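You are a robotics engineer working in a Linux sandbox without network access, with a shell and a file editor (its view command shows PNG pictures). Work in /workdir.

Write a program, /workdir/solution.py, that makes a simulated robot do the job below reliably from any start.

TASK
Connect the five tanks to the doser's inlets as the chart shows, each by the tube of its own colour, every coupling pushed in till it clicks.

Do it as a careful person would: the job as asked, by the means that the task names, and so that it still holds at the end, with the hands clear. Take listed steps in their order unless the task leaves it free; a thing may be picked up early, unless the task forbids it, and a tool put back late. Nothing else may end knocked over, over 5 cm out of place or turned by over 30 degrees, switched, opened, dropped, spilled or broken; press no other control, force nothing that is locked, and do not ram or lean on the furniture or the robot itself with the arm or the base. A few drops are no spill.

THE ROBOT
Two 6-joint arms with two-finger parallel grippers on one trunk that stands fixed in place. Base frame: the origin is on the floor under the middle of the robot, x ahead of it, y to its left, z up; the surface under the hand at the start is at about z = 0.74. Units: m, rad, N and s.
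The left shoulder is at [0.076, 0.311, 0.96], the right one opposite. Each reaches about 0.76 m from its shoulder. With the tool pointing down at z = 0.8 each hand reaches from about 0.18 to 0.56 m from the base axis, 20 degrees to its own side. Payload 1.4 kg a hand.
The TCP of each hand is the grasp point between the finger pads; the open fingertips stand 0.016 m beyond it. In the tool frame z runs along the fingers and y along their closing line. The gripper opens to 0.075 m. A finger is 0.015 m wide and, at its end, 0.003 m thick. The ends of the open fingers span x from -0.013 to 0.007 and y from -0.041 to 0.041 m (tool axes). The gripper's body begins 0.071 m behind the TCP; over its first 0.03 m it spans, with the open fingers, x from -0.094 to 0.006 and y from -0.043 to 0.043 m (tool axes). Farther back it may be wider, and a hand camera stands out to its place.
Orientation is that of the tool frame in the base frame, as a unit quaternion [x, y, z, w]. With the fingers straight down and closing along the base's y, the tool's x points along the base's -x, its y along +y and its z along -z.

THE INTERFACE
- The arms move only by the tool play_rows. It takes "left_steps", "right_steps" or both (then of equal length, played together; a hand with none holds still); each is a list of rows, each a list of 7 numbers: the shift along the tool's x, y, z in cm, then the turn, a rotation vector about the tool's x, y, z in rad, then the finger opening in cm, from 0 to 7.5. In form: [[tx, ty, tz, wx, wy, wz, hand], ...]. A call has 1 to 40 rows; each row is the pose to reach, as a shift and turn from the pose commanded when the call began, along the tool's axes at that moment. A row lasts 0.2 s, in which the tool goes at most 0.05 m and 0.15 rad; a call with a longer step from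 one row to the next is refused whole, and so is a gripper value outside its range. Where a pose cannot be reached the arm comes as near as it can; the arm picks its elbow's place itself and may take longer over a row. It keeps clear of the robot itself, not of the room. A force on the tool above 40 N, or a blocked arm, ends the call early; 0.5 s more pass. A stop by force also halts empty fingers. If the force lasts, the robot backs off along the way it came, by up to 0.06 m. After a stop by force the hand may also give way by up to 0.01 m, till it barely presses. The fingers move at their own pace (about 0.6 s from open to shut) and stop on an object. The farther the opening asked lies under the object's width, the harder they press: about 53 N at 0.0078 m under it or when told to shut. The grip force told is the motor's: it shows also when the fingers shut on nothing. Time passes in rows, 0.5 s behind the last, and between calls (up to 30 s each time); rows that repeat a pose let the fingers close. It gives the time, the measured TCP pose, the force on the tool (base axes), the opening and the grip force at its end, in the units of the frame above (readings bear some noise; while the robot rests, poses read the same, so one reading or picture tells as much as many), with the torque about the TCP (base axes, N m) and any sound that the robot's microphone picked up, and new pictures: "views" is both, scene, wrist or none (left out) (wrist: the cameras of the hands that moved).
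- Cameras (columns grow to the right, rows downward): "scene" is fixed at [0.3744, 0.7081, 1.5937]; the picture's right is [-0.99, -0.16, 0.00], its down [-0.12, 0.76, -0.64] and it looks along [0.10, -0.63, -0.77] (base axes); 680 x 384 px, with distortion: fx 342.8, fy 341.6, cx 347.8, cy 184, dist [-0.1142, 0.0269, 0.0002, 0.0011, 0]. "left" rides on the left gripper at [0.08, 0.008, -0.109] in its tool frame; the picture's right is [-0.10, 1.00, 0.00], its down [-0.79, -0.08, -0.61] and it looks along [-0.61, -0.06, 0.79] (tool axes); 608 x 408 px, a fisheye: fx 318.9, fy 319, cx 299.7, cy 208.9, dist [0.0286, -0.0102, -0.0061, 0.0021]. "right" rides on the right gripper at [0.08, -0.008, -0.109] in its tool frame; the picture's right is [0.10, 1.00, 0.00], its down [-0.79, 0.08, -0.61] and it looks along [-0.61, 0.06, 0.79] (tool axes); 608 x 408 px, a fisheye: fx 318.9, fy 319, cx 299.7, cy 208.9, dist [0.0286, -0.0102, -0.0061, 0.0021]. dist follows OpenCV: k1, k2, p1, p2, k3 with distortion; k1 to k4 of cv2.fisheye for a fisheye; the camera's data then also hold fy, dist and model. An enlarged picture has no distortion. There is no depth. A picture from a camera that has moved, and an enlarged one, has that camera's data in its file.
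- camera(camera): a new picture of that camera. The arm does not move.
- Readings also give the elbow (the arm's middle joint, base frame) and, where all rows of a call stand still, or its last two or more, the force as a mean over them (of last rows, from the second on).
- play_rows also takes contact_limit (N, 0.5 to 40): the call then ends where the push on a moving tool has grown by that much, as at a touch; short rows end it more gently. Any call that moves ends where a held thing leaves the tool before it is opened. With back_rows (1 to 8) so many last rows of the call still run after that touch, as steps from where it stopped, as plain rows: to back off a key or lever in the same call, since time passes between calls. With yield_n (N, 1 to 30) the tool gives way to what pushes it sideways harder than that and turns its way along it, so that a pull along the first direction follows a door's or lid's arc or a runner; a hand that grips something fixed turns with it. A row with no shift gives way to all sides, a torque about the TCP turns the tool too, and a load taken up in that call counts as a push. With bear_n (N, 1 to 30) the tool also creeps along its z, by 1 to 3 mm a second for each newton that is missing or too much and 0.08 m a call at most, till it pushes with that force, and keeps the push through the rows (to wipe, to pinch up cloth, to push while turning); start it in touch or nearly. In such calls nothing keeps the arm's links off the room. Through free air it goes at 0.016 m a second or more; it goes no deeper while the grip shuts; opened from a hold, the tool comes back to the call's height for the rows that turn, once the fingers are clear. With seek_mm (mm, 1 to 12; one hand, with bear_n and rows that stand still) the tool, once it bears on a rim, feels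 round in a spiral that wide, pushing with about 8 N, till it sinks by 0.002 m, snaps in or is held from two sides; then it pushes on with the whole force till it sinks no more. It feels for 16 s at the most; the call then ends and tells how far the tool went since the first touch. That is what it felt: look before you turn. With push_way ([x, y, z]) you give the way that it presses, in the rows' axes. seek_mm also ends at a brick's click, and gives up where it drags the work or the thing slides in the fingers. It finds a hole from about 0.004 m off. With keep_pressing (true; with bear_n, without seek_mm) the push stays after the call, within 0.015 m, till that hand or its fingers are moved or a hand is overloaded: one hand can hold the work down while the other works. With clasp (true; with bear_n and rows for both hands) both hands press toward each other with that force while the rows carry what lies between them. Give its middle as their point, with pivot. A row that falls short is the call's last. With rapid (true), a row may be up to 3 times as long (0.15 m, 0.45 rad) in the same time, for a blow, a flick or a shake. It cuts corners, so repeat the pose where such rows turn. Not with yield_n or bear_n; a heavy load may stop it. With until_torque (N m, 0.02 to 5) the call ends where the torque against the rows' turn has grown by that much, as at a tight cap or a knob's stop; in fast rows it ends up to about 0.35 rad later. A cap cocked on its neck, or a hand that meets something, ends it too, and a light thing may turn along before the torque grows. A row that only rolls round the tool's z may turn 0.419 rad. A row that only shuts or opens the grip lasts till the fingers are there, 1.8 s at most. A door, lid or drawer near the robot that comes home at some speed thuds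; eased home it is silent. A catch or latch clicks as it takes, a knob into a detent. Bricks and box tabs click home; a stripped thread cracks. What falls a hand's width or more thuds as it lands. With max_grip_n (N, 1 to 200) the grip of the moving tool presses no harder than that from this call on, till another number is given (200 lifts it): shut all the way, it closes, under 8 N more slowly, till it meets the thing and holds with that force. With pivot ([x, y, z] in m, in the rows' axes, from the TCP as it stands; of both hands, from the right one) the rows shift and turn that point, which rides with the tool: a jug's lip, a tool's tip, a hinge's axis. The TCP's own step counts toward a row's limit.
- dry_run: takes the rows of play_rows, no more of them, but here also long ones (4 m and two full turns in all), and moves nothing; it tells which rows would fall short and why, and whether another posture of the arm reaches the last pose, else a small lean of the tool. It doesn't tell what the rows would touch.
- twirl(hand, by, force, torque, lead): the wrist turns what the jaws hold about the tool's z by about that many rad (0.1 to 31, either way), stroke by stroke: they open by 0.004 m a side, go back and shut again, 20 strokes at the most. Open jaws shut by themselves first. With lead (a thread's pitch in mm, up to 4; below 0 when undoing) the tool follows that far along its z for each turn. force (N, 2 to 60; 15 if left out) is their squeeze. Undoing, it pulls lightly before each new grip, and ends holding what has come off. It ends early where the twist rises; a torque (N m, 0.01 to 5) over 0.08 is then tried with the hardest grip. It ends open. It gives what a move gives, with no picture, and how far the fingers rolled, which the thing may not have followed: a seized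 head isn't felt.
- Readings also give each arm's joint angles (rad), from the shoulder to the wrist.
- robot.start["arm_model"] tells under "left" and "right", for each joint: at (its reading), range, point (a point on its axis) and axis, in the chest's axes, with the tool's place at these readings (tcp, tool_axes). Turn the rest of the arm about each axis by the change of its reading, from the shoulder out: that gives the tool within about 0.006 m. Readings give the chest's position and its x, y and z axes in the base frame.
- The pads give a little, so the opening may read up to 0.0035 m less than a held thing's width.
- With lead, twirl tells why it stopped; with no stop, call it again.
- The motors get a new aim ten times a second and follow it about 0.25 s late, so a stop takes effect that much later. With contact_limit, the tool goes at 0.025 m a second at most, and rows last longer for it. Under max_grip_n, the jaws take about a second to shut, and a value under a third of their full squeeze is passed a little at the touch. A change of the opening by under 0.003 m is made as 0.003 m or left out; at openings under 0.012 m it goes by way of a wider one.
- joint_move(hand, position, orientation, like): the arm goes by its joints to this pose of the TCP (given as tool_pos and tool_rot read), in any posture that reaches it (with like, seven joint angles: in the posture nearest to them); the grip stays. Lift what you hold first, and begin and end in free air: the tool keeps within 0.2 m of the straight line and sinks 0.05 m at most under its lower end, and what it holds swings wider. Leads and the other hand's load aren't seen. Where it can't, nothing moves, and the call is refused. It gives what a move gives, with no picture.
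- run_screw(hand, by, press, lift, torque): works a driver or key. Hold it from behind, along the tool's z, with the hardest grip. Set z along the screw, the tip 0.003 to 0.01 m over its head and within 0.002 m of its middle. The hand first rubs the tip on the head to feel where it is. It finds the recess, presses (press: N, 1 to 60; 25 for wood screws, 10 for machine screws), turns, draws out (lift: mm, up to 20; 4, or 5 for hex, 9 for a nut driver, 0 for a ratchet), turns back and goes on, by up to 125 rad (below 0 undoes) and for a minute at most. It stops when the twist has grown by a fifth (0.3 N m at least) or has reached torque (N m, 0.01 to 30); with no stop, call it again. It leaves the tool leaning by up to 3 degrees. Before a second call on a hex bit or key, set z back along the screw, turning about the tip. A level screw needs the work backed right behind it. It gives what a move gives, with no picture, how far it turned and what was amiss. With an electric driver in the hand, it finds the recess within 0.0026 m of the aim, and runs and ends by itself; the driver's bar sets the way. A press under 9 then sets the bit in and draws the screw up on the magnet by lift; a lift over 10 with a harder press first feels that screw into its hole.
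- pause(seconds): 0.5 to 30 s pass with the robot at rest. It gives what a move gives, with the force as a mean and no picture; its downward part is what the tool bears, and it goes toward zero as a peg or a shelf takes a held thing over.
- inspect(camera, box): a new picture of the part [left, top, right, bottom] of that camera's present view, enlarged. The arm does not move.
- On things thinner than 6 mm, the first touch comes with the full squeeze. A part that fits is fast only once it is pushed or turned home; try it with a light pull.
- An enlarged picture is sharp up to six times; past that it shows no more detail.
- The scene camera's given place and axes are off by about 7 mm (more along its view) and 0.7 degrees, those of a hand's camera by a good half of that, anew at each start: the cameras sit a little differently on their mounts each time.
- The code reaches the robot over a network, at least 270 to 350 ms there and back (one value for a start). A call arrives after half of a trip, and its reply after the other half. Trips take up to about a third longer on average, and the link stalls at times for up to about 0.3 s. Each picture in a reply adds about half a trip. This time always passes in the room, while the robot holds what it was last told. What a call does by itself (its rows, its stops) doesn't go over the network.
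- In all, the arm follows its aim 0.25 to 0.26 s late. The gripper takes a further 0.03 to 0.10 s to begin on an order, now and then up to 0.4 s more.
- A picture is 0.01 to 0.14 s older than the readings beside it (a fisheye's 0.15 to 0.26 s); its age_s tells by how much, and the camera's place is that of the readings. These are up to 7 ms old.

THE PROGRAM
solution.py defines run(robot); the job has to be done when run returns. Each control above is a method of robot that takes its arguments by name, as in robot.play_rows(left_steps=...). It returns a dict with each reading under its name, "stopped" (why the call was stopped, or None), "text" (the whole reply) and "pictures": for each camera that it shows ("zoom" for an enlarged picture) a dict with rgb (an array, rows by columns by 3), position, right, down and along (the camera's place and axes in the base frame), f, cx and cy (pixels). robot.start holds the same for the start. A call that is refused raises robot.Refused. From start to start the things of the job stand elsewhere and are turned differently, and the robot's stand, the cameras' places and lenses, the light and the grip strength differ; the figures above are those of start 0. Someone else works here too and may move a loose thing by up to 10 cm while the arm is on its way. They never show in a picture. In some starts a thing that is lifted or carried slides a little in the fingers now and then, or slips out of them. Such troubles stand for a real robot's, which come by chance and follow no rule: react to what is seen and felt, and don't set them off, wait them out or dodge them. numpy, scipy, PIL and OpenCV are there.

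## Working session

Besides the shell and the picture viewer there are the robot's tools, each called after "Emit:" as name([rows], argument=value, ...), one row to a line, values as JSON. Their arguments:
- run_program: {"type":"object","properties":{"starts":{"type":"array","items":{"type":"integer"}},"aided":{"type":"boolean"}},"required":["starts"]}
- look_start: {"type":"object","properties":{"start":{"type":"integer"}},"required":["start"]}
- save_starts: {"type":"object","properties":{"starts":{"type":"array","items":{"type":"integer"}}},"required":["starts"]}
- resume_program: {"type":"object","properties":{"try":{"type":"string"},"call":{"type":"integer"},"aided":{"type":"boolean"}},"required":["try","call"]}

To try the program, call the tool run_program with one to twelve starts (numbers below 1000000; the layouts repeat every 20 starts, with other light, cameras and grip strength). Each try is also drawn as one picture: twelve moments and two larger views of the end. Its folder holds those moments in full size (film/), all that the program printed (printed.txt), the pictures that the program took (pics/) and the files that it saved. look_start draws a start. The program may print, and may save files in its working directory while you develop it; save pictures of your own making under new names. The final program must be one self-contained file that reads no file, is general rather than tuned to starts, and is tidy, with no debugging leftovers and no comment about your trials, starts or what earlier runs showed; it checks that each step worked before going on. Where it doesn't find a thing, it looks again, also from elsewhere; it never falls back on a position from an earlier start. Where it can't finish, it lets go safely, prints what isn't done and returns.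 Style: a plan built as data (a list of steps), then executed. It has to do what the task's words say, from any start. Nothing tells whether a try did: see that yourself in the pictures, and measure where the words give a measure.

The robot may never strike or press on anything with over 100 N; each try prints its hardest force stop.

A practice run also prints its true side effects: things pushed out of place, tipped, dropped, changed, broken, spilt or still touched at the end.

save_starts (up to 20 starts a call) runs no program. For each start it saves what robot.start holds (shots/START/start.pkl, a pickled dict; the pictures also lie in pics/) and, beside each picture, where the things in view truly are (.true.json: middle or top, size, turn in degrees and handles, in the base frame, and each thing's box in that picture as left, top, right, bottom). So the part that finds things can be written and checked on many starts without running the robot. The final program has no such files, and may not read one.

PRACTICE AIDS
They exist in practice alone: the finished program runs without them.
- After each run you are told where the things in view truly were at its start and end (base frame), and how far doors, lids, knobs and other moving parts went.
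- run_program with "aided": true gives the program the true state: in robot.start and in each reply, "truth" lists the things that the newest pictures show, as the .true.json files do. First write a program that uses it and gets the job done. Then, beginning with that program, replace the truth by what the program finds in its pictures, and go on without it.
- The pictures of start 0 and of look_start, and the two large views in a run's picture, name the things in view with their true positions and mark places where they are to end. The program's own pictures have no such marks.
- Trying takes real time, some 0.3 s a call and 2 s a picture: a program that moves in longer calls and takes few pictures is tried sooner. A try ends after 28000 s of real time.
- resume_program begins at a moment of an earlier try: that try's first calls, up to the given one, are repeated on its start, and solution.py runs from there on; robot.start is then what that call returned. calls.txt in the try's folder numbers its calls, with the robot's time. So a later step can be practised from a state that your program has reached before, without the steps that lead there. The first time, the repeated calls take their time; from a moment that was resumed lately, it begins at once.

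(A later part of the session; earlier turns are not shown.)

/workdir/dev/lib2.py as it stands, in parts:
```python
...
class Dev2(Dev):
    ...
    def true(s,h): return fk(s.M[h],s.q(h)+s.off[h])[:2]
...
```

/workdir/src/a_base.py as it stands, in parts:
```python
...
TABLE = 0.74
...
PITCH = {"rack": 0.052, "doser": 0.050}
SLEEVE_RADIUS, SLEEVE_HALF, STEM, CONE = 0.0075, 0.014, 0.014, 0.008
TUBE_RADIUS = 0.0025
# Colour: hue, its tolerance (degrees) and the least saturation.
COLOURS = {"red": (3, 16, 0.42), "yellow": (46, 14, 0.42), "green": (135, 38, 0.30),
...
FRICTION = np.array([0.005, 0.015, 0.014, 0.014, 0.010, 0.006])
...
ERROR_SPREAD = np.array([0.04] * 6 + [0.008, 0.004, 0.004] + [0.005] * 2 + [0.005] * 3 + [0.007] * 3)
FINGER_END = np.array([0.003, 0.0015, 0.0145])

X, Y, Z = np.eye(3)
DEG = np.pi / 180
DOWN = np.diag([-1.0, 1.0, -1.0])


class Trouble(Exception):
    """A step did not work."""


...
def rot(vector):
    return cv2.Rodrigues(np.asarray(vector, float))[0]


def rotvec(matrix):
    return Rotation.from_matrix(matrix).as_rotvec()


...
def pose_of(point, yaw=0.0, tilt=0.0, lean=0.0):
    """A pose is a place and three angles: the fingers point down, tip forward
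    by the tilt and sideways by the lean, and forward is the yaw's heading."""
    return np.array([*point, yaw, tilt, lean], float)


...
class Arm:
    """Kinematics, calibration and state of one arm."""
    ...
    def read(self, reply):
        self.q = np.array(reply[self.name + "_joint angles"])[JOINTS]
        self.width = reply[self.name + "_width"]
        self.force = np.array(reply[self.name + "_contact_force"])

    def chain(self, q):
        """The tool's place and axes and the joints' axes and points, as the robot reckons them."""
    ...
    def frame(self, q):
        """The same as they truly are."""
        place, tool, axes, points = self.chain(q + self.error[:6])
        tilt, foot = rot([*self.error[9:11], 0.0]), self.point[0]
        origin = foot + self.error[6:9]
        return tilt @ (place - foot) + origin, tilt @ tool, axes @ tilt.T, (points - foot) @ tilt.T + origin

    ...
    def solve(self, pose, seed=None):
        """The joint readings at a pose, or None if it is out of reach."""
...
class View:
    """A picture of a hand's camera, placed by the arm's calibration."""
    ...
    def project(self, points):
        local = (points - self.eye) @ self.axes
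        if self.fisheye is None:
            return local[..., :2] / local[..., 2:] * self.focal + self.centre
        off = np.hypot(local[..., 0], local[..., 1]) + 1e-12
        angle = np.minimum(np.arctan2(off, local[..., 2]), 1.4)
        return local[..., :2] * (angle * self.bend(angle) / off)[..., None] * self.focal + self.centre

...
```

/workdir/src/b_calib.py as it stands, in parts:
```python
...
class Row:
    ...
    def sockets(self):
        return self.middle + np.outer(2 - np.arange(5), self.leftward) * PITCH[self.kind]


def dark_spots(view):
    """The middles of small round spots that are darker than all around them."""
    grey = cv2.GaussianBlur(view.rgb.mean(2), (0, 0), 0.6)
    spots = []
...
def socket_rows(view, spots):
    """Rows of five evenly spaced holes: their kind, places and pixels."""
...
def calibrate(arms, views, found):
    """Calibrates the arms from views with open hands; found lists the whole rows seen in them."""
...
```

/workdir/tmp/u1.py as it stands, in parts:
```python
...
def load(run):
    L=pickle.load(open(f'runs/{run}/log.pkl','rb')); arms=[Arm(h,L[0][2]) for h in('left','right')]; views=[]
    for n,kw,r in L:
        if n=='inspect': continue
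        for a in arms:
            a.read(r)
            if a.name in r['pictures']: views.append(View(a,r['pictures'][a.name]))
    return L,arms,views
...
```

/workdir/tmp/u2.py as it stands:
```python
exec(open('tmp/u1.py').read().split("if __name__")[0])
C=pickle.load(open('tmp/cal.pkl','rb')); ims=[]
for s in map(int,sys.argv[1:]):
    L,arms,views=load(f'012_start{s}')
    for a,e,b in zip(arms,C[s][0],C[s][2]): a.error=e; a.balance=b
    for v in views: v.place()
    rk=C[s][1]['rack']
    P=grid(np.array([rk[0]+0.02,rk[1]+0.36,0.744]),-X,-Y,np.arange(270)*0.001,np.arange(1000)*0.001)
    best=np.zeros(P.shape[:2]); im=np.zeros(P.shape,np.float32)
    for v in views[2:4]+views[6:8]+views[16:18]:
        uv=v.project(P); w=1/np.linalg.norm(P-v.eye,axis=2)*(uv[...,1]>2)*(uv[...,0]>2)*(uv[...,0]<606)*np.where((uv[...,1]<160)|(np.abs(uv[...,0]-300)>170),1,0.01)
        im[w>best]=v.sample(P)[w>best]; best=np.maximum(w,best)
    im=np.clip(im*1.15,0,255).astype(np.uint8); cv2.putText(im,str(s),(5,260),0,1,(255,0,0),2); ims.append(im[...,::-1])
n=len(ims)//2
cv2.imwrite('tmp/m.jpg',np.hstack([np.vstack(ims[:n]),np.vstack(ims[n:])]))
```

```bash
cd /workdir; python tmp/u2.py 0 1 2 3 4 5 6 7 8 9; python - <<'E'
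import json
t=json.load(open('shots/0/pics/000_scene.true.json')) if __import__('os').path.exists('shots/0/pics/000_scene.true.json') else None
import os
print(os.listdir('shots/0'),os.listdir('shots/0/pics'))
print(json.dumps(t)[:3000])
E
```

```text
['start.pkl', 'pics'] ['000_scene.png', '000_left.json', '000_left.png', '000_scene.json', '000_scene.true.json', '000_right.true.json', '000_right.png', '000_left.true.json', '000_right.json']
{"time_s": 0.0, "things": [{"name": "green tube", "centre": [0.478, -0.095, 0.743], "corners": [[0.482, 0.175, 0.747], [0.482, 0.175, 0.747], [0.472, -0.365, 0.747], [0.472, -0.365, 0.747]], "top_z": 0.747, "box": [335, 114, 364, 227]}, {"name": "green coupling", "centre": [0.483, 0.198, 0.747], "size": [0.015, 0.015, 0.05], "yaw": -1.0, "tilt": 90, "foot_top_z": [0.74, 0.755], "box": [332, 227, 338, 242]}, {"name": "green coupling", "centre": [0.471, -0.388, 0.747], "size": [0.015, 0.015, 0.05], "yaw": -1.0, "tilt": 90, "foot_top_z": [0.74, 0.755], "box": [362, 106, 367, 114]}, {"name": "yellow tube", "centre": [0.446, 0.011, 0.744], "corners": [[0.466, 0.279, 0.747], [0.41, -0.256, 0.747], [0.41, -0.256, 0.747], [0.466, 0.279, 0.747]], "top_z": 0.748, "box": [334, 133, 377, 259]}, {"name": "yellow coupling", "centre": [0.467, 0.302, 0.747], "size": [0.015, 0.015, 0.05], "yaw": -2.0, "tilt": 90, "foot_top_z": [0.738, 0.756], "box": [330, 259, 337, 277]}, {"name": "yellow coupling", "centre": [0.407, -0.279, 0.747], "size": [0.015, 0.015, 0.05], "yaw": -6.0, "tilt": 90, "foot_top_z": [0.738, 0.756], "box": [376, 125, 380, 133]}, {"name": "blue tube", "centre": [0.382, -0.088, 0.743], "corners": [[0.339, 0.174, 0.747], [0.339, 0.174, 0.747], [0.387, -0.357, 0.747], [0.387, -0.357, 0.747]], "top_z": 0.747, "box": [372, 116, 386, 234]},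 {"name": "blue coupling", "centre": [0.33, 0.195, 0.747], "size": [0.015, 0.015, 0.05], "yaw": 24.0, "tilt": 90, "foot_top_z": [0.74, 0.755], "box": [383, 234, 391, 245]}, {"name": "blue coupling", "centre": [0.388, -0.38, 0.747], "size": [0.015, 0.015, 0.05], "yaw": 3.0, "tilt": 90, "foot_top_z": [0.74, 0.755]}, {"name": "red tube", "centre": [0.438, -0.001, 0.743], "corners": [[0.408, 0.264, 0.747], [0.408, 0.264, 0.747], [0.458, -0.265, 0.747], [0.458, -0.265, 0.747]], "top_z": 0.747, "box": [352, 130, 366, 258]}, {"name": "red coupling", "centre": [0.409, 0.287, 0.747], "size": [0.015, 0.015, 0.05], "yaw": -1.0, "tilt": 90, "foot_top_z": [0.74, 0.755], "box": [353, 257, 359, 275]}, {"name": "red coupling", "centre": [0.454, -0.287, 0.747], "size": [0.015, 0.015, 0.05], "yaw": -10.0, "tilt": 90, "foot_top_z": [0.74, 0.755], "box": [363, 122, 369, 132]}, {"name": "purple tube", "centre": [0.382, 0.16, 0.744], "corners": [[0.419, 0.427, 0.747], [0.349, -0.107, 0.747], [0.349, -0.107, 0.747], [0.419, 0.427, 0.747]], "top_z": 0.748, "box": [342, 164, 390, 316]}, {"name": "purple coupling", "centre": [0.421, 0.45, 0.747], "size": [0.015, 0.015, 0.05], "yaw": -7.0, "tilt": 90, "foot_top_z": [0.738, 0.756], "box": [337, 316, 345, 337]}, {"name": "purple coupling", "centre": [0.348, -0.13, 0.747], "size": [0.015, 0.015, 0.05], "yaw": -4.0, "tilt": 90, "foot_top_z": [0.738, 0.756], "box": [388, 154, 394, 165]}]}
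```

View /workdir/tmp/m.jpg

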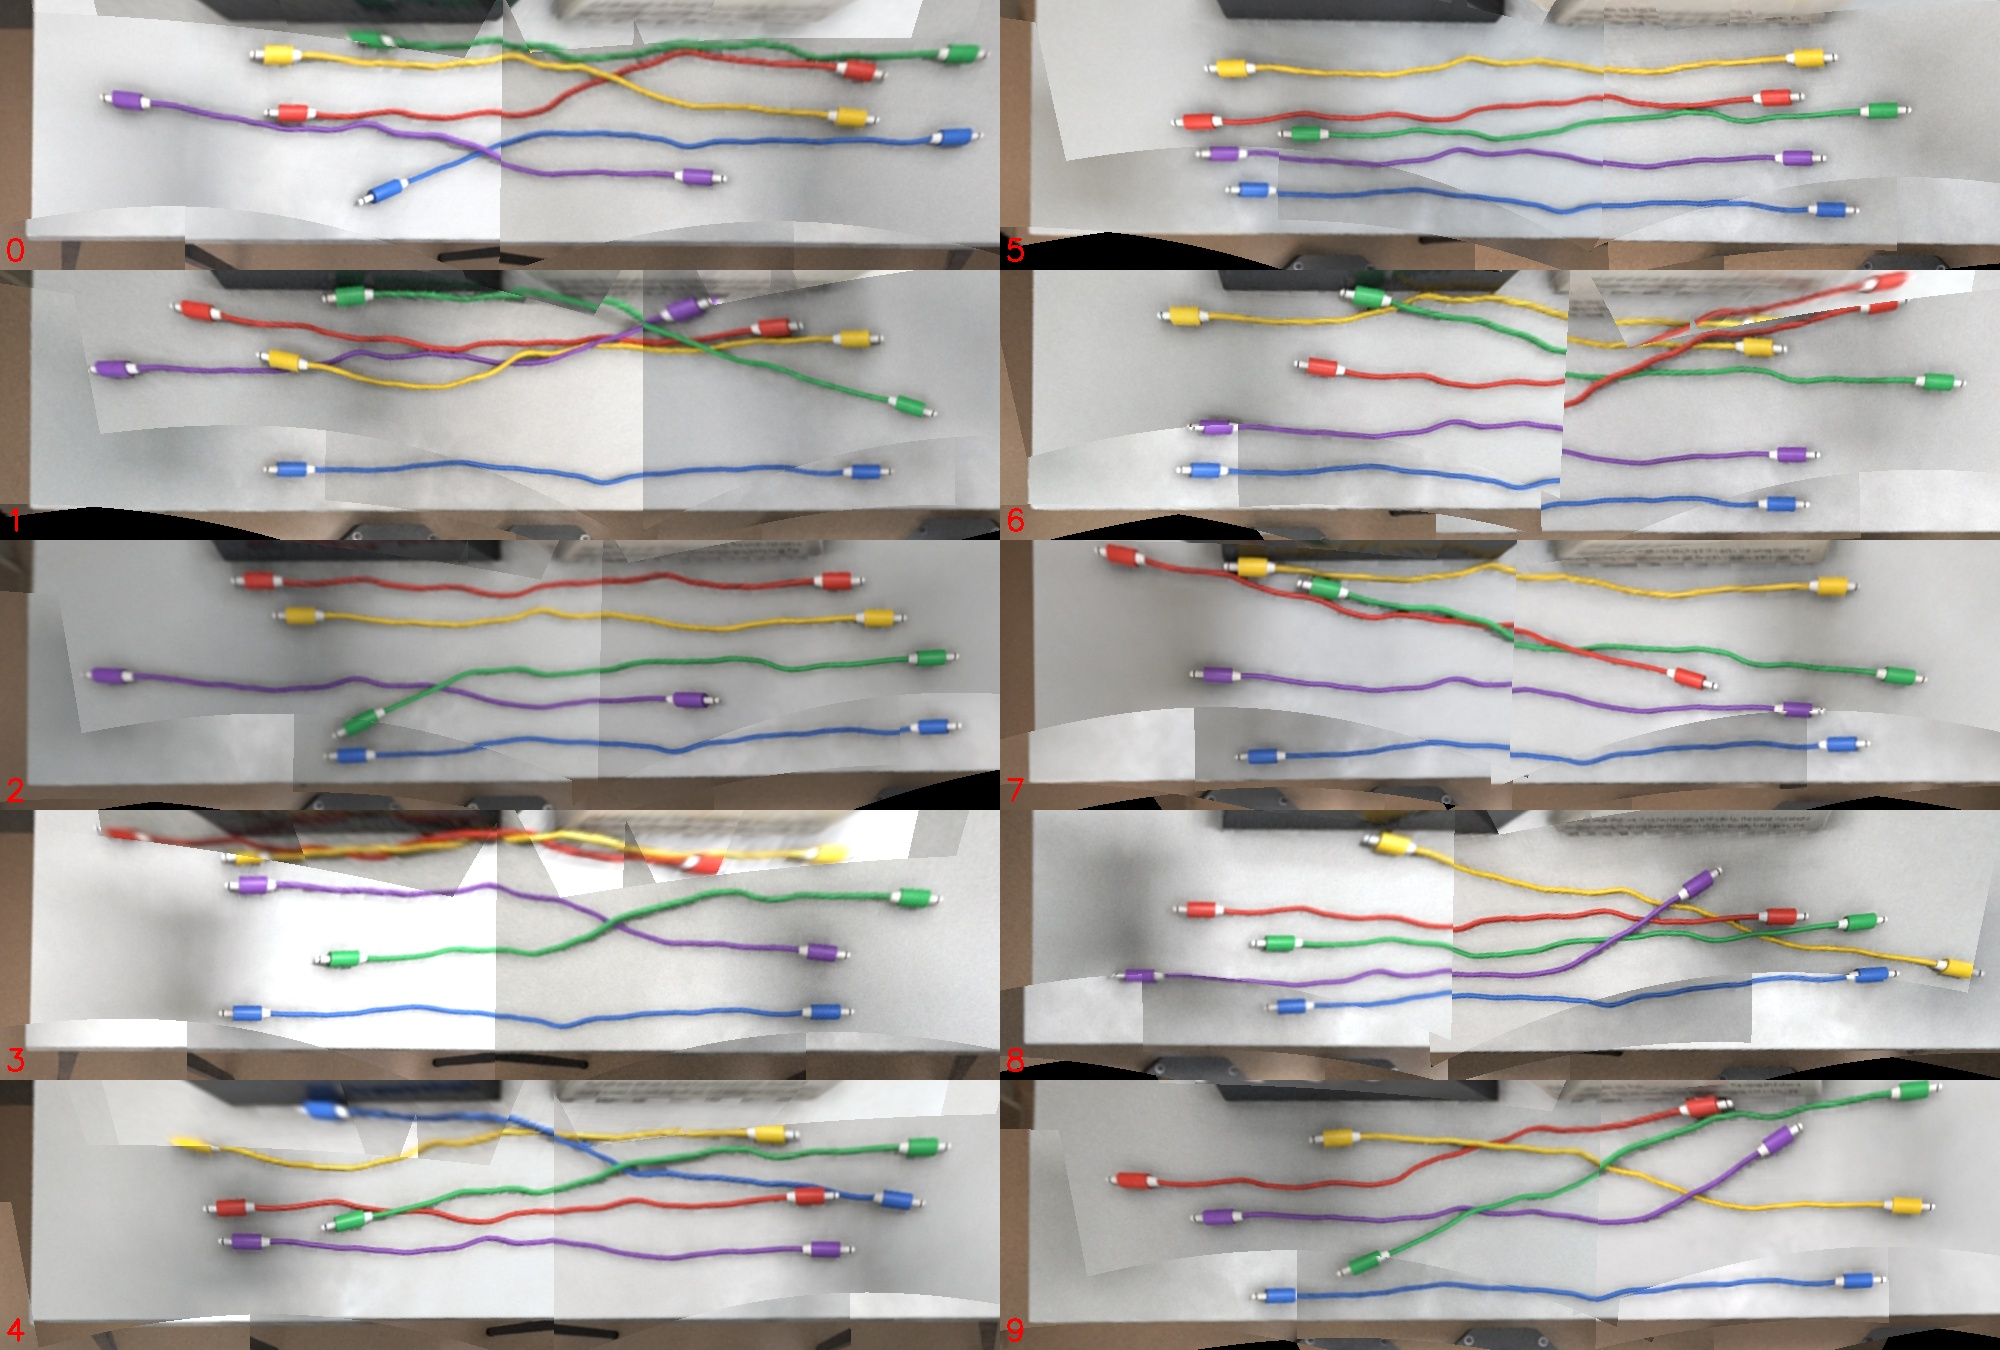

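```bash
cd /workdir; python - <<'E'
import pickle,numpy as np
L=pickle.load(open('runs/012_start0/log.pkl','rb'))
for i in (1,2):
    n,kw,r=L[i]; print(n,list(r.keys())); print(r['text'][:1500])
    for k,p in r['pictures'].items(): print(k,{a:b for a,b in p.items() if a!='rgb'})
print(L[0][2]['arm_model']['left'])
E
cat runs/012_start0/calls.txt | cut -c1-150 | head -20; grep -h -i -E "short|stopp|block" runs/*/printed.txt | cut -c1-260 | sort | uniq | head
```

```text
play_rows ['stopped', 'text', 'clock', 'left_tool_pos', 'left_tool_rot', 'left_contact_force', 'left_mean force', 'left_torque', 'left_width', 'left_finger_force', 'left_joint angles', 'left_elbow', 'right_tool_pos', 'right_tool_rot', 'right_contact_force', 'right_mean force', 'right_torque', 'right_width', 'right_finger_force', 'right_joint angles', 'right_elbow', "left joints allow a turn about the tool's z of", "right joints allow a turn about the tool's z of", 'chest position', 'chest axes', 'truth', 'pictures']
clock: 1.9
left_tool_pos: [0.2948, 0.4995, 1.0015]
left_tool_rot: [-0.003, 1.0, 0.003, -0.005]
left_contact_force: [0.0, -1.2, -1.3]
left_mean force: [-1.39, -1.2, -0.78]
left_torque: [0.02, 0.04, -0.01]
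left_width: 0.075
left_finger_force: 0.1
left_joint angles: [-0.616, 0.283, 0.0, 1.417, 1.447, 1.581, -0.611]
left_elbow: [0.137, 0.354, 1.2131]
right_tool_pos: [0.2985, -0.35, 0.9934]
right_tool_rot: [-0.001, 1.0, -0.003, -0.008]
right_contact_force: [0.4, 1.2, -0.3]
right_mean force: [0.3, 0.07, -0.51]
right_torque: [-0.04, -0.01, -0.05]
right_width: 0.075
right_finger_force: 0.0
right_joint angles: [-0.169, 0.07, 0.0, 1.703, 1.384, 1.578, -0.171]
right_elbow: [0.0981, -0.306, 1.2228]
left joints allow a turn about the tool's z of: [1.396, -2.793]
right joints allow a turn about the tool's z of: [2.269, -1.92]
chest position: [-0.0001, 0.0001, 0.96]
chest axes: [[1.0, 0.0, 0.0], [0.0, 1.0, 0.0], [0.0, 0.0, 1.0]]
right {'position': array([ 0.2202, -0.3569,  1.1034]), 'right': array([-0.1002,  0.995 , -0.0042]), 'down': array([0.7965, 0.0827, 0.599 ]), 'along': array([ 0.5963,  0.0567, -0.8008]), 'f': 318.9, 'cx': 299.7, 'cy': 208.9, 'fy': 319.0, 'dist': array([ 0.0286, -0.0102, -0.0061,  0.0021]), 'model': 'fisheye', 'age_s': 0.216}
left {'position': array([0.2155, 0.5068, 1.1114]), 'right': array([0.0911, 0.9959, 0.0026]), 'down': array([ 0.7942, -0.0742,  0.6032]), 'along': array([ 0.6009, -0.053 , -0.7976]), 'f': 318.9, 'cx': 299.7, 'cy': 208.9, 'fy': 319.0, 'dist': array([ 0.0286, -0.0102, -0.0061,  0.0021]), 'model': 'fisheye', 'age_s': 0.255}
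inspect ['stopped', 'text', '2.54 times; it has an f, cx and cy of its own', 'truth', 'pictures']
2.54 times; it has an f, cx and cy of its own
zoom {'position': array([0.2155, 0.5068, 1.1114]), 'right': array([0.0911, 0.9959, 0.0027]), 'down': array([ 0.7941, -0.0742,  0.6033]), 'along': array([ 0.601 , -0.0529, -0.7976]), 'f': 810.5, 'cx': 302.9, 'cy': 440.2, 'age_s': 0.259}
{'at': [-0.61156, 0.08796, 0.0, 1.54793, 1.49505, 1.59069, -0.60458], 'range': [[-2.58309, 3.01942], [-1.53589, 2.05949], [0.0, 0.0], [0.03491, 3.05433], [-1.53589, 1.53589], [0.03491, 3.10669], [-2.05949, 2.05949]], 'point': [[0.06, 0.3, -0.0409], [0.0764, 0.3115, 0.0], [0.0764, 0.3115, 0.0], [0.0954, 0.3248, 0.263], [0.2988, 0.4674, 0.3069], [0.3317, 0.4906, 0.2333], [0.2993, 0.4687, 0.1976]], 'axis': [[0.0, 0.0, -1.0], [-0.5741, 0.8188, 0.0], [0.0, 0.0, 0.0], [-0.5741, 0.8188, 0.0], [-0.5741, 0.8188, 0.0], [0.8187, 0.5741, 0.0106], [0.0027, -0.0224, 0.9997]], 'slides': [False, False, False, False, False, False, False], 'tcp': [0.2549, 0.4713, 0.0668], 'tool_axes': [[-1.0, -0.0071, 0.0025], [-0.0071, 0.9997, 0.0224], [-0.0027, 0.0224, -0.9997]]}
1 1.9 s play_rows
2 2.6 s inspect
3 3.1 s inspect
4 5.7 s play_rows
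5 6.3 s inspect
6 6.8 s inspect
7 9.6 s play_rows
8 12.1 s play_rows
9 14.3 s play_rows
10 14.9 s inspect
11 15.4 s inspect
12 18.0 s play_rows
13 22.2 s play_rows
14 26.0 s play_rows
15 29.7 s play_rows
16 33.6 s play_rows
bear 28 64.2 c [486. 112. 791.] -93.0 88 p [483.  114.3 802.2] tilt 34.3 F [0.0, 0.2, -0.8] [0.0, 0.03, 0.0] ['stops so far: 1, the hardest at 41 N', 'stopped in row 3 (left hand): the force on the tool passed its limit at 41 N (the readings are from after the
bear 30 82.8 p [467.7 122.4 802.8] F [-0.3, 0.2, -0.1] w 0.0133 52.9 stop stopped in row 15 (left hand): the force on the tool passed its limit at 40 N (the readings are from after the stop); the commanded pose is now the measured one ['stops so far: 1, the ha
bear 67.0 c [494. 111. 791.] -90.0 88 p [489.  113.2 802.1] tilt 44.7 F [1.6, 0.1, -3.6] [-36.99, 2.33, 5.36] lag [ -56.4  -42.1    0.   -78.3 -548.2  171.9   -3.4] ['stopped in row 8 (left hand): the force on the tool passed its limit a']
plain 18 63.1 c [494. 111. 790.] -90.0 90 p [488.8 114.  800.5] tilt 46.8 F [-1.3, -1.3, 0.0] [-14.98, -1.51, -2.84] lag [ -40.5  -24.4    0.   -88.  -324.3  113.1   -4.7] ['stopped in row 15 (left hand): the arm was blocked; the commanded pose']
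push 16 75.4 p [487.2 114.1 800.5] F [0.3, 0.6, -1.3] w 0.0133 52.9 stop stopped in row 4 (left hand): the arm was blocked; the commanded pose is now the measured one ['stops so far: 1', 'stopped in row 4 (left hand): the arm was blocked; the commanded pose is
push 19 64.1 p [488.4 113.4 800.1] F [0.9, -0.9, -1.5] w 0.0133 52.7 stop stopped in row 3 (left hand): the arm was blocked; the commanded pose is now the measured one ['heard: snap', 'stops so far: 1', 'stopped in row 3 (left hand): the arm was blocked; the c
stopped in row 15 (left hand): the force on the tool passed its limit at 40 N (the readings are from after the stop); the commanded pose is now the measured one
stopped in row 3 (left hand): the arm was blocked; the commanded pose is now the measured one
stopped in row 4 (left hand): the arm was blocked; the commanded pose is now the measured one ['stopped', 'text', 'clock', 'left_tool_pos', 'left_tool_rot', 'left_contact_force', 'left_torque', 'left_width', 'left_finger_force', 'left_joint angles', 'left_elbo
thrust 50.6 c [494. 111. 790.] -91.0 91 p [488.5 113.7 800.1] tilt 46.9 F [0.2, -0.7, -0.7] None lag [  2.    8.6   0.  -14.7   8.7  10.9  -4.6] ['heard: snap', 'stopped in row 6 (left hand): the force on the tool passed its limit a']
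```

```bash
cd /workdir; cat > tmp/u4.py <<'E'
exec(open('tmp/u1.py').read().split("if __name__")[0])
for s in (0,6):
  L=pickle.load(open(f'runs/012_start{s}/log.pkl','rb')); arms=[Arm(h,L[0][2]) for h in('left','right')]
  for n,kw,r in L:
    if n=='inspect': continue
    o=[]
    for a in arms:
        a.read(r); p,R=a.chain(a.q)[:2]; pic=r['pictures'][a.name]; v=View(a,pic)
        C=np.array([pic['right'],pic['down'],pic['along']]).T
        o+=[(p-r[a.name+'_tool_pos'])*1000,(v.eye-pic['position'])*1000,rotvec(v.axes@C.T)*1000]
    print(*o)
E
python tmp/u4.py
```

```text
[-0.3 -0.3  0.1] [0. 0. 0.] [ 0.  0. -0.] [-0.7 -0.1 -0.2] [0. 0. 0.] [ 0.  0. -0.]
[0.1 0.  0.1] [0.3 0.4 0. ] [ 1.2 -0.9 -0.5] [-0.1  0.6 -0.1] [ 0.6  0.4 -0.2] [ 1.2 -2.2 -0.3]
[0.  0.1 0.2] [ 0.6  0.2 -0.1] [ 1.6 -0.7 -0.8] [-0.1  0.3 -0.1] [ 0.6  0.3 -0.2] [-0.1 -1.7  0. ]
[-0.1  0.2  0.1] [ 0.   0.6 -0. ] [0.8 0.8 0.9] [ 0.  -0.1 -0.3] [ 0.6  0.3 -0.3] [ 0.7 -1.8 -1.6]
[-0.5  0.4 -0.5] [ 0.4  0.7 -0.3] [ 0.9  1.4 -0.1] [-0.5  0.2 -0.1] [0.3 0.1 0.4] [ 0.  -1.   0.7]
[-0.2  0.  -0.3] [ 0.4  0.3 -0.2] [ 0.4  1.3 -1.7] [0.1 0.7 0.1] [0.9 0.6 1. ] [ 1.8 -2.1  0. ]
[ 0.2  0.4 -0.1] [ 0.9  0.5 -0.3] [0.5 0.5 0.1] [-0.3  0.3  0.1] [0.4 0.3 0.5] [ 1.2 -2.1 -0.4]
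[-0.4  0.2  0.2] [-0.8 -0.2 -0. ] [ 0.  -0.5  0.3] [ 0.   0.6 -0. ] [ 0.3 -0.8  0.3] [-0.4  0.2 -0. ]
[-0.2  0.2  0. ] [0.3 0.4 0. ] [0.7 0.6 1.3] [-0.3  0.3 -0.4] [ 0.4 -0.1 -0. ] [-0.3 -1.3  1.6]
[-0.2  0.1 -0.1] [ 1.  -0.1 -0. ] [ 0.7  1.  -0.5] [-0.1  0.3  0.2] [-0.6  0.8  0.5] [ 2.6 -1.1  0.5]
[-0.5  0.1 -0.7] [ 0.3  0.5 -0.6] [-0.1  2.3 -0.6] [0.1 0.1 0.2] [0.6 0.2 1.3] [ 0.4 -2.7  0.2]
[ 0.4  0.  -0.1] [-0.  0.  0.] [-0. -0. -0.] [-0.2 -0.4 -0.2] [-0.  0.  0.] [ 0.  0. -0.]
[ 0.2 -0.3 -0.6] [ 0.   0.4 -0.1] [-1.4  0.6 -1.3] [-0.1  0.  -0.3] [0.2 0.1 0.2] [0.4 0.  0.6]
[ 0.  -0.1 -0. ] [-0.4  0.3  0.3] [ 0.3 -1.2  1.4] [ 0.1 -0.  -0. ] [ 0.2  0.3 -0.1] [ 0.8 -2.  -1.6]
[-0.2 -0.2 -0.4] [-0.4  0.2 -0. ] [-0.7  1.1  0.2] [-0.1  0.1  0.6] [-0.1  0.5  0.6] [ 1.7 -2.  -1. ]
[-0.3  0.3 -0.5] [-0.2  0.6 -0.6] [1.5 1.2 1.7] [ 0.1 -0.  -0.4] [ 0.5  0.1 -0.2] [ 1.3 -0.3 -0.6]
[ 0.2 -0.1  0.2] [ 0.2  0.2 -0.3] [ 1.4 -0.6 -0.4] [ 0.2 -0.2 -0.2] [ 0.7  0.1 -0.1] [ 0.7 -1.5  0.7]
[-0.2  0.1 -0.4] [-0.1  0.7 -0.7] [ 1.3  0.6 -0.2] [ 0.6 -0.2  0.4] [1.  0.2 0.4] [ 1.7 -3.1  0.6]
[ 0.3 -0.  -0.2] [ 0.3 -1.2  0.1] [-0.7  0.  -0.6] [ 0.2 -0.3  0.1] [ 1.1 -0.6 -0.1] [-1.9 -2.4 -0.6]
[-0.2  0.  -0.3] [-0.3  0.5 -0.1] [-0.6  1.   0.2] [ 0.2  0.  -0.3] [ 0.4  0.3 -0. ] [ 1.1 -0.4 -1.7]
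[ 0.1 -0.2 -0. ] [0.9 0.9 0.2] [-0.2 -0.7  1. ] [ 0.3 -0.3  0.4] [-0.5 -0.4  0.5] [ 0.6 -0.6 -0. ]
[ 0.1 -0.1 -0.2] [ 0.4  0.2 -0.8] [0.4 0.4 0.7] [ 0.4 -0.3 -0.1] [0.7 0.3 0.2] [ 2.1 -0.9 -0.7]
```

```bash
cd /workdir; cat > src/c_rig.py <<'E'


# ------------------------------------------------------------------ motion

class Rig:
    """The robot's controls, in terms of true poses."""

    def __init__(self, robot):
        self.robot = robot
        self.arms = [Arm(name, robot.start) for name in ("left", "right")]

    def other(self, arm):
        return self.arms[arm is self.arms[0]]

    def call(self, control, **arguments):
        try:
            reply = getattr(self.robot, control)(**arguments)
        except self.robot.Refused as refusal:
            raise Trouble(f"a call was refused: {refusal}")
        if "clock" in reply:
            for arm in self.arms:
                arm.read(reply)
        return reply

    def play(self, paths, **options):
        """Runs each arm through its list of joint commands."""
        for arm, path in paths.items():
            place, tool = arm.chain(arm.command)[:2]
            options[arm.name + "_steps"] = [
                np.r_[100 * (goal - place) @ tool, rotvec(tool.T @ axes), 100 * arm.opening].tolist()
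                for goal, axes, _, _ in map(arm.chain, path)]
        reply = self.call("play_rows", **options)
        for arm, path in paths.items():
            arm.command = arm.q.copy() if reply["stopped"] else path[-1]
        return reply

    def run(self, paths, **options):
        """The same for paths of any length that have to be completed."""
        for first in range(0, max(map(len, paths.values())), 40):
            reply = self.play({arm: path[first:first + 40] for arm, path in paths.items()}, **options)
            if reply["stopped"]:
                raise Trouble(reply["stopped"])
        return reply

    def move(self, goals, pace=0.04):
        """Moves the hands together on straight lines, leading each joint by its friction."""
        starts = {arm: arm.pose(arm.command) for arm in goals}
        changes = [goal - starts[arm] for arm, goal in goals.items()]
        count = 1 + int(max(max(np.linalg.norm(c[:3]) / pace, np.abs(c[3:]).sum() / (3 * pace)) for c in changes))
        paths = {}
        for arm, goal in goals.items():
            q, path = arm.command, [arm.q]
            for pose in np.linspace(starts[arm], goal, count + 1)[1:]:
                q = arm.solve(pose, q)
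                if q is None:
                    raise Trouble(f"the {arm.name} hand cannot reach {goal[:3].round(2)}")
                path.append(q)
            lead = 0.7 * FRICTION * np.clip(np.diff(path, axis=0) / 0.003, -1, 1)
            paths[arm] = list(np.clip(path[1:] + lead, *arm.range.T))
        return self.run(paths)

    def settle(self, goals, tolerance=0.001, tries=4):
        """Works the hands to their poses against the joints' friction."""
        for _ in range(tries):
            paths = {}
            for arm, pose in goals.items():
                goal, off = arm.solve(pose, arm.q), pose - arm.pose()
                if goal is not None and max(np.linalg.norm(off[:3]), 0.07 * np.abs(off[3:]).max()) > tolerance:
                    way = np.sign(goal - arm.q)
                    command = goal + way * np.maximum((arm.command - arm.q) * way, 0.7 * FRICTION)
                    command = np.where(np.abs(goal - arm.q) < 0.0015, arm.command, command)
                    paths[arm] = [np.clip(command, *arm.range.T)] * 2
            if not paths:
                return
            self.run(paths)

    def grip(self, openings):
        for arm, opening in openings.items():
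            arm.opening = opening
        return self.run({arm: [arm.command] * 4 for arm in openings})

    def look(self, arms):
        reply = self.run({arm: [arm.command] for arm in arms}, views="wrist")
        return [View(arm, reply["pictures"][arm.name]) for arm in arms]

    def zoom(self, arm, point, size):
        """An enlarged view, that wide at the point."""
        view = View(arm, arm.lens)
        limit = np.array(view.raw.shape[1::-1])
        half = min(size / 2 / np.linalg.norm(point - view.eye) * view.focal[0], limit[1] / 2 - 1)
        middle = np.clip(view.project(point), half, limit - half)
        box = np.r_[middle - half, middle + half].astype(int).tolist()
        return View(arm, self.call("inspect", camera=arm.name, box=box)["pictures"]["zoom"])
E
cat > src/d_bench.py <<'E'


# --------------------------------------------------------------- the bench

class Bench:
    """The rack, the doser and the couplings that are plugged into them."""

    def __init__(self, rows):
        self.rows = rows
        self.face, self.middle, _ = np.mean([row.middle for row in rows.values()], 0)
        self.numbers = {}
        self.plugged = set()

    def socket(self, colour, kind):
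        return self.rows[kind].sockets[self.numbers[colour, kind]]

    def boxes(self):
        """Each solid thing as its row and its least and greatest depth, side and height."""
        for kind, row in self.rows.items():
            for near, far, half, top in BODIES[kind]:
                yield row, np.array([near, -half, TABLE]), np.array([far, half, top])
        for colour, kind in self.plugged:
            row = self.rows[kind]
            socket = row.local(self.socket(colour, kind))
            yield row, socket - [0.055, SLEEVE_RADIUS, SLEEVE_RADIUS], socket + [0, SLEEVE_RADIUS, SLEEVE_RADIUS]

    def clearance(self, points):
        least = 1.0
        for row, low, high in self.boxes():
            out = np.abs(row.local(points) - (low + high) / 2) - (high - low) / 2
            least = min(least, (np.linalg.norm(np.maximum(out, 0), axis=1) + np.minimum(out.max(1), 0)).min())
        return least

    def hides(self, eye, points):
        hidden = np.zeros(points.shape[:-1], bool)
        for row, low, high in itertools.islice(self.boxes(), sum(map(len, BODIES.values()))):
            start, ray = row.local(eye), row.local(points) - row.local(eye) + 1e-9
            cuts = (np.array([low - [0, 0.005, 0], high + 0.005]) - start)[:, None, None] / ray
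            hidden |= cuts.min(0).max(-1) < np.minimum(cuts.max(0).min(-1), 1.001)
        return hidden


def hand_points(arm, pose, opening):
    """Points on the outside of the fingers, the gripper and the wrist's motor."""
    place, tool, axes, _ = arm.frame(arm.solve(pose))
    sections = np.r_[np.linspace([0.016, -0.013, opening / 2 + 0.003], [-0.071, -0.094, 0.043], 10),
                     np.linspace([-0.085, -0.094, 0.043], [-0.14, -0.094, 0.043], 4)]
    local = [[x, side * half, z] for z, front, half in sections
             for x in np.linspace(front, 0.007, 5) for side in (-1, 0, 1)]
    wrist = place + tool @ [-0.044, 0, -0.1665]
    outward = axes[4] * np.sign(axes[4] @ (wrist - arm.point[0]))
    motor = wrist + np.outer([0, 0.04, 0.07, 0.10], outward) + 0.03 * tool[:, 2]
    return np.r_[place + np.array(local) @ tool.T, motor]


def survey(rig):
    """Finds the two rows of sockets and calibrates the arms on them."""
    views, found = [], []

    def look_from(poses):
        rig.move(dict(zip(rig.arms, poses)))
        for view in rig.look(rig.arms):
            views.append(view)
            found.extend((view, *row) for row in socket_rows(view, dark_spots(view)))

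    rig.grip({arm: 0.075 for arm in rig.arms})
    for x, y, z, tilt in SEARCH_VIEWS:
        look_from([pose_of([x, y + arm.side * 0.175, z], 0, tilt * DEG) for arm in rig.arms])
        if {kind for _, kind, _, _ in found} == set(PITCH):
            break
    else:
        raise Trouble("the rack and the doser were not both found")
    middles = [np.median([places[2] for _, k, places, _ in found if k == kind], 0) for kind in PITCH]
    for spots in CALIBRATION_VIEWS:
        look_from([pose_of([middle[0] - 0.15, middle[1] + y, z], yaw * DEG, tilt * DEG)
                   for middle, (y, z, yaw, tilt) in zip(middles, spots)])
    rows, miss = calibrate(rig.arms, views, found)
    if miss > 1.0:
        raise Trouble("the arms could not be calibrated")
    return Bench(rows), views
E
python - <<'E'
import re
s=open('/workdir/src/b_calib.py').read()
s=s.replace('''        return self.middle + np.outer(2 - np.arange(5), self.leftward) * PITCH[self.kind]
''','''        return self.middle + np.outer(2 - np.arange(5), self.leftward) * PITCH[self.kind]

    def local(self, points):
        """Depth behind the face, distance to the left of the middle, and height."""
        return (points - self.middle * [1, 1, 0]) @ rot(Z * self.yaw)
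''')
open('/workdir/src/b_calib.py','w').write(s)
s=open('/workdir/src/a_base.py').read()
s=s.replace('''TUBE_RADIUS = 0.0025
''','''TUBE_RADIUS, TUBE_LENGTH = 0.0025, 0.63
# Boxes round the rack and the doser: from and to what depth behind the face, half width, top.
BODIES = {"rack": [(0.0, 0.09, 0.14, 0.82), (0.012, 0.09, 0.128, 0.91), (0.035, 0.062, 0.12, 0.925)],
          "doser": [(0.0, 0.16, 0.135, 0.862), (0.02, 0.16, 0.12, 0.877)]}
''')
s=s.replace('''FINGER_END = np.array([0.003, 0.0015, 0.0145])
''','''FINGER_END = np.array([0.003, 0.0015, 0.0145])

# Where the hands look for the sockets from: x, y between them, z and tilt (degrees).
SEARCH_VIEWS = [(0.32, 0.10, 0.95, 30), (0.32, 0.20, 0.93, 35), (0.32, 0.0, 0.93, 35), (0.30, 0.10, 0.88, 45),
                (0.32, -0.10, 0.95, 30), (0.32, 0.30, 0.95, 30)]
# For each hand: y from the middle of its own row, z, yaw and tilt (degrees).
CALIBRATION_VIEWS = [((0.02, 0.85, 0, 47), (-0.02, 0.85, 0, 47)), ((0.16, 0.90, -35, 35), (0.13, 0.90, 35, 35)),
                     ((0.08, 0.90, -70, 10), (-0.08, 0.90, 80, 10)), ((-0.13, 0.90, -35, 35), (-0.16, 0.90, 35, 35)),
                     ((0.08, 0.88, 75, 15), (-0.14, 0.88, -65, 15)), ((0.0, 0.98, 0, 0), (0.0, 0.98, 0, 0))]
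''')
open('/workdir/src/a_base.py','w').write(s)
E
cat > dev/wrap.py <<'E'


# ======== DEV WRAPPER
import pickle, time, traceback
np.set_printoptions(precision=1, suppress=True, linewidth=220)
class Spy:
    def __init__(s, robot):
        s.r = robot; s.start = robot.start; s.Refused = robot.Refused; s.n = 0; s.last = robot.start
        s.f = open('log.pkl', 'wb'); s.put('start', {}, robot.start)
    def put(s, name, kw, r):
        r = dict(r); r['pictures'] = {k: dict(p, rgb=cv2.imencode('.jpg', p['rgb'], [cv2.IMWRITE_JPEG_QUALITY, 97, cv2.IMWRITE_JPEG_SAMPLING_FACTOR, cv2.IMWRITE_JPEG_SAMPLING_FACTOR_444])[1]) for k, p in r.get('pictures', {}).items()}
        pickle.dump((name, kw, r), s.f); s.f.flush()
    def __getattr__(s, name):
        def f(**kw):
            r = getattr(s.r, name)(**kw); s.n += 1; s.put(name, kw, r)
            if 'clock' in r: s.last = r
            if r.get('truth'): s.truth = r['truth']
            odd = [l[:170] for l in r['text'].split('\n') if not l.startswith(('left', 'right', 'chest', 'clock', 'stops so')) and 'of its own' not in l]
            if odd: say('!!', odd)
            return r
        return f
LOG = open('dev.txt', 'w')
def say(*a):
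    print(f'[{SPY.n}]', *a, file=LOG, flush=True)
def keep(tag, obj):
    pickle.dump(obj, open(f'{tag}.pkl', 'wb'))
E
cat > dev/e11.py <<'E'
def run(robot):
    global SPY
    SPY = Spy(robot); rig = Rig(SPY); t=time.time()
    bench, views = survey(rig)
    say([r.values*[1000,1000,1000,57.3] for r in bench.rows.values()], time.time()-t)
    for a in rig.arms: say(a.error*np.r_[[57.3]*6,[1000]*3,57.3,57.3,[1000]*3,[57.3]*3])
    keep('cal', ([a.error for a in rig.arms],{k:r.values for k,r in bench.rows.items()},[a.balance for a in rig.arms],[a.hidden for a in rig.arms]))
    for shift in (0.11,-0.11):
        rig.move({a: pose_of([bench.face-0.14, bench.middle+shift+a.side*0.22, 0.99],0,-0.03) for a in rig.arms}); rig.look(rig.arms)
    for tilt in (60,):
        rig.move({a: pose_of([bench.face-0.07, bench.middle+a.side*0.165, 1.02],0,tilt*DEG) for a in rig.arms}); rig.look(rig.arms)
    for a in rig.arms: rig.zoom(a, np.array([0.8,bench.middle,1.0]),0.5)
    r=rig.arms[1]
    rig.move({r: pose_of([bench.face-0.09, bench.rows['doser'].middle[1], 0.86],0,47*DEG)}); rig.look([r]); rig.zoom(r,bench.rows['doser'].middle,0.26)
E
cat > mk.sh <<'E'
#!/bin/bash
# build solution.py from src, with optional dev files appended
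cd /workdir; cat src/*.py "$@" > solution.py; python -m py_compile solution.py && echo built
E
chmod +x mk.sh; ./mk.sh dev/wrap.py dev/e11.py
```

```text
built
```

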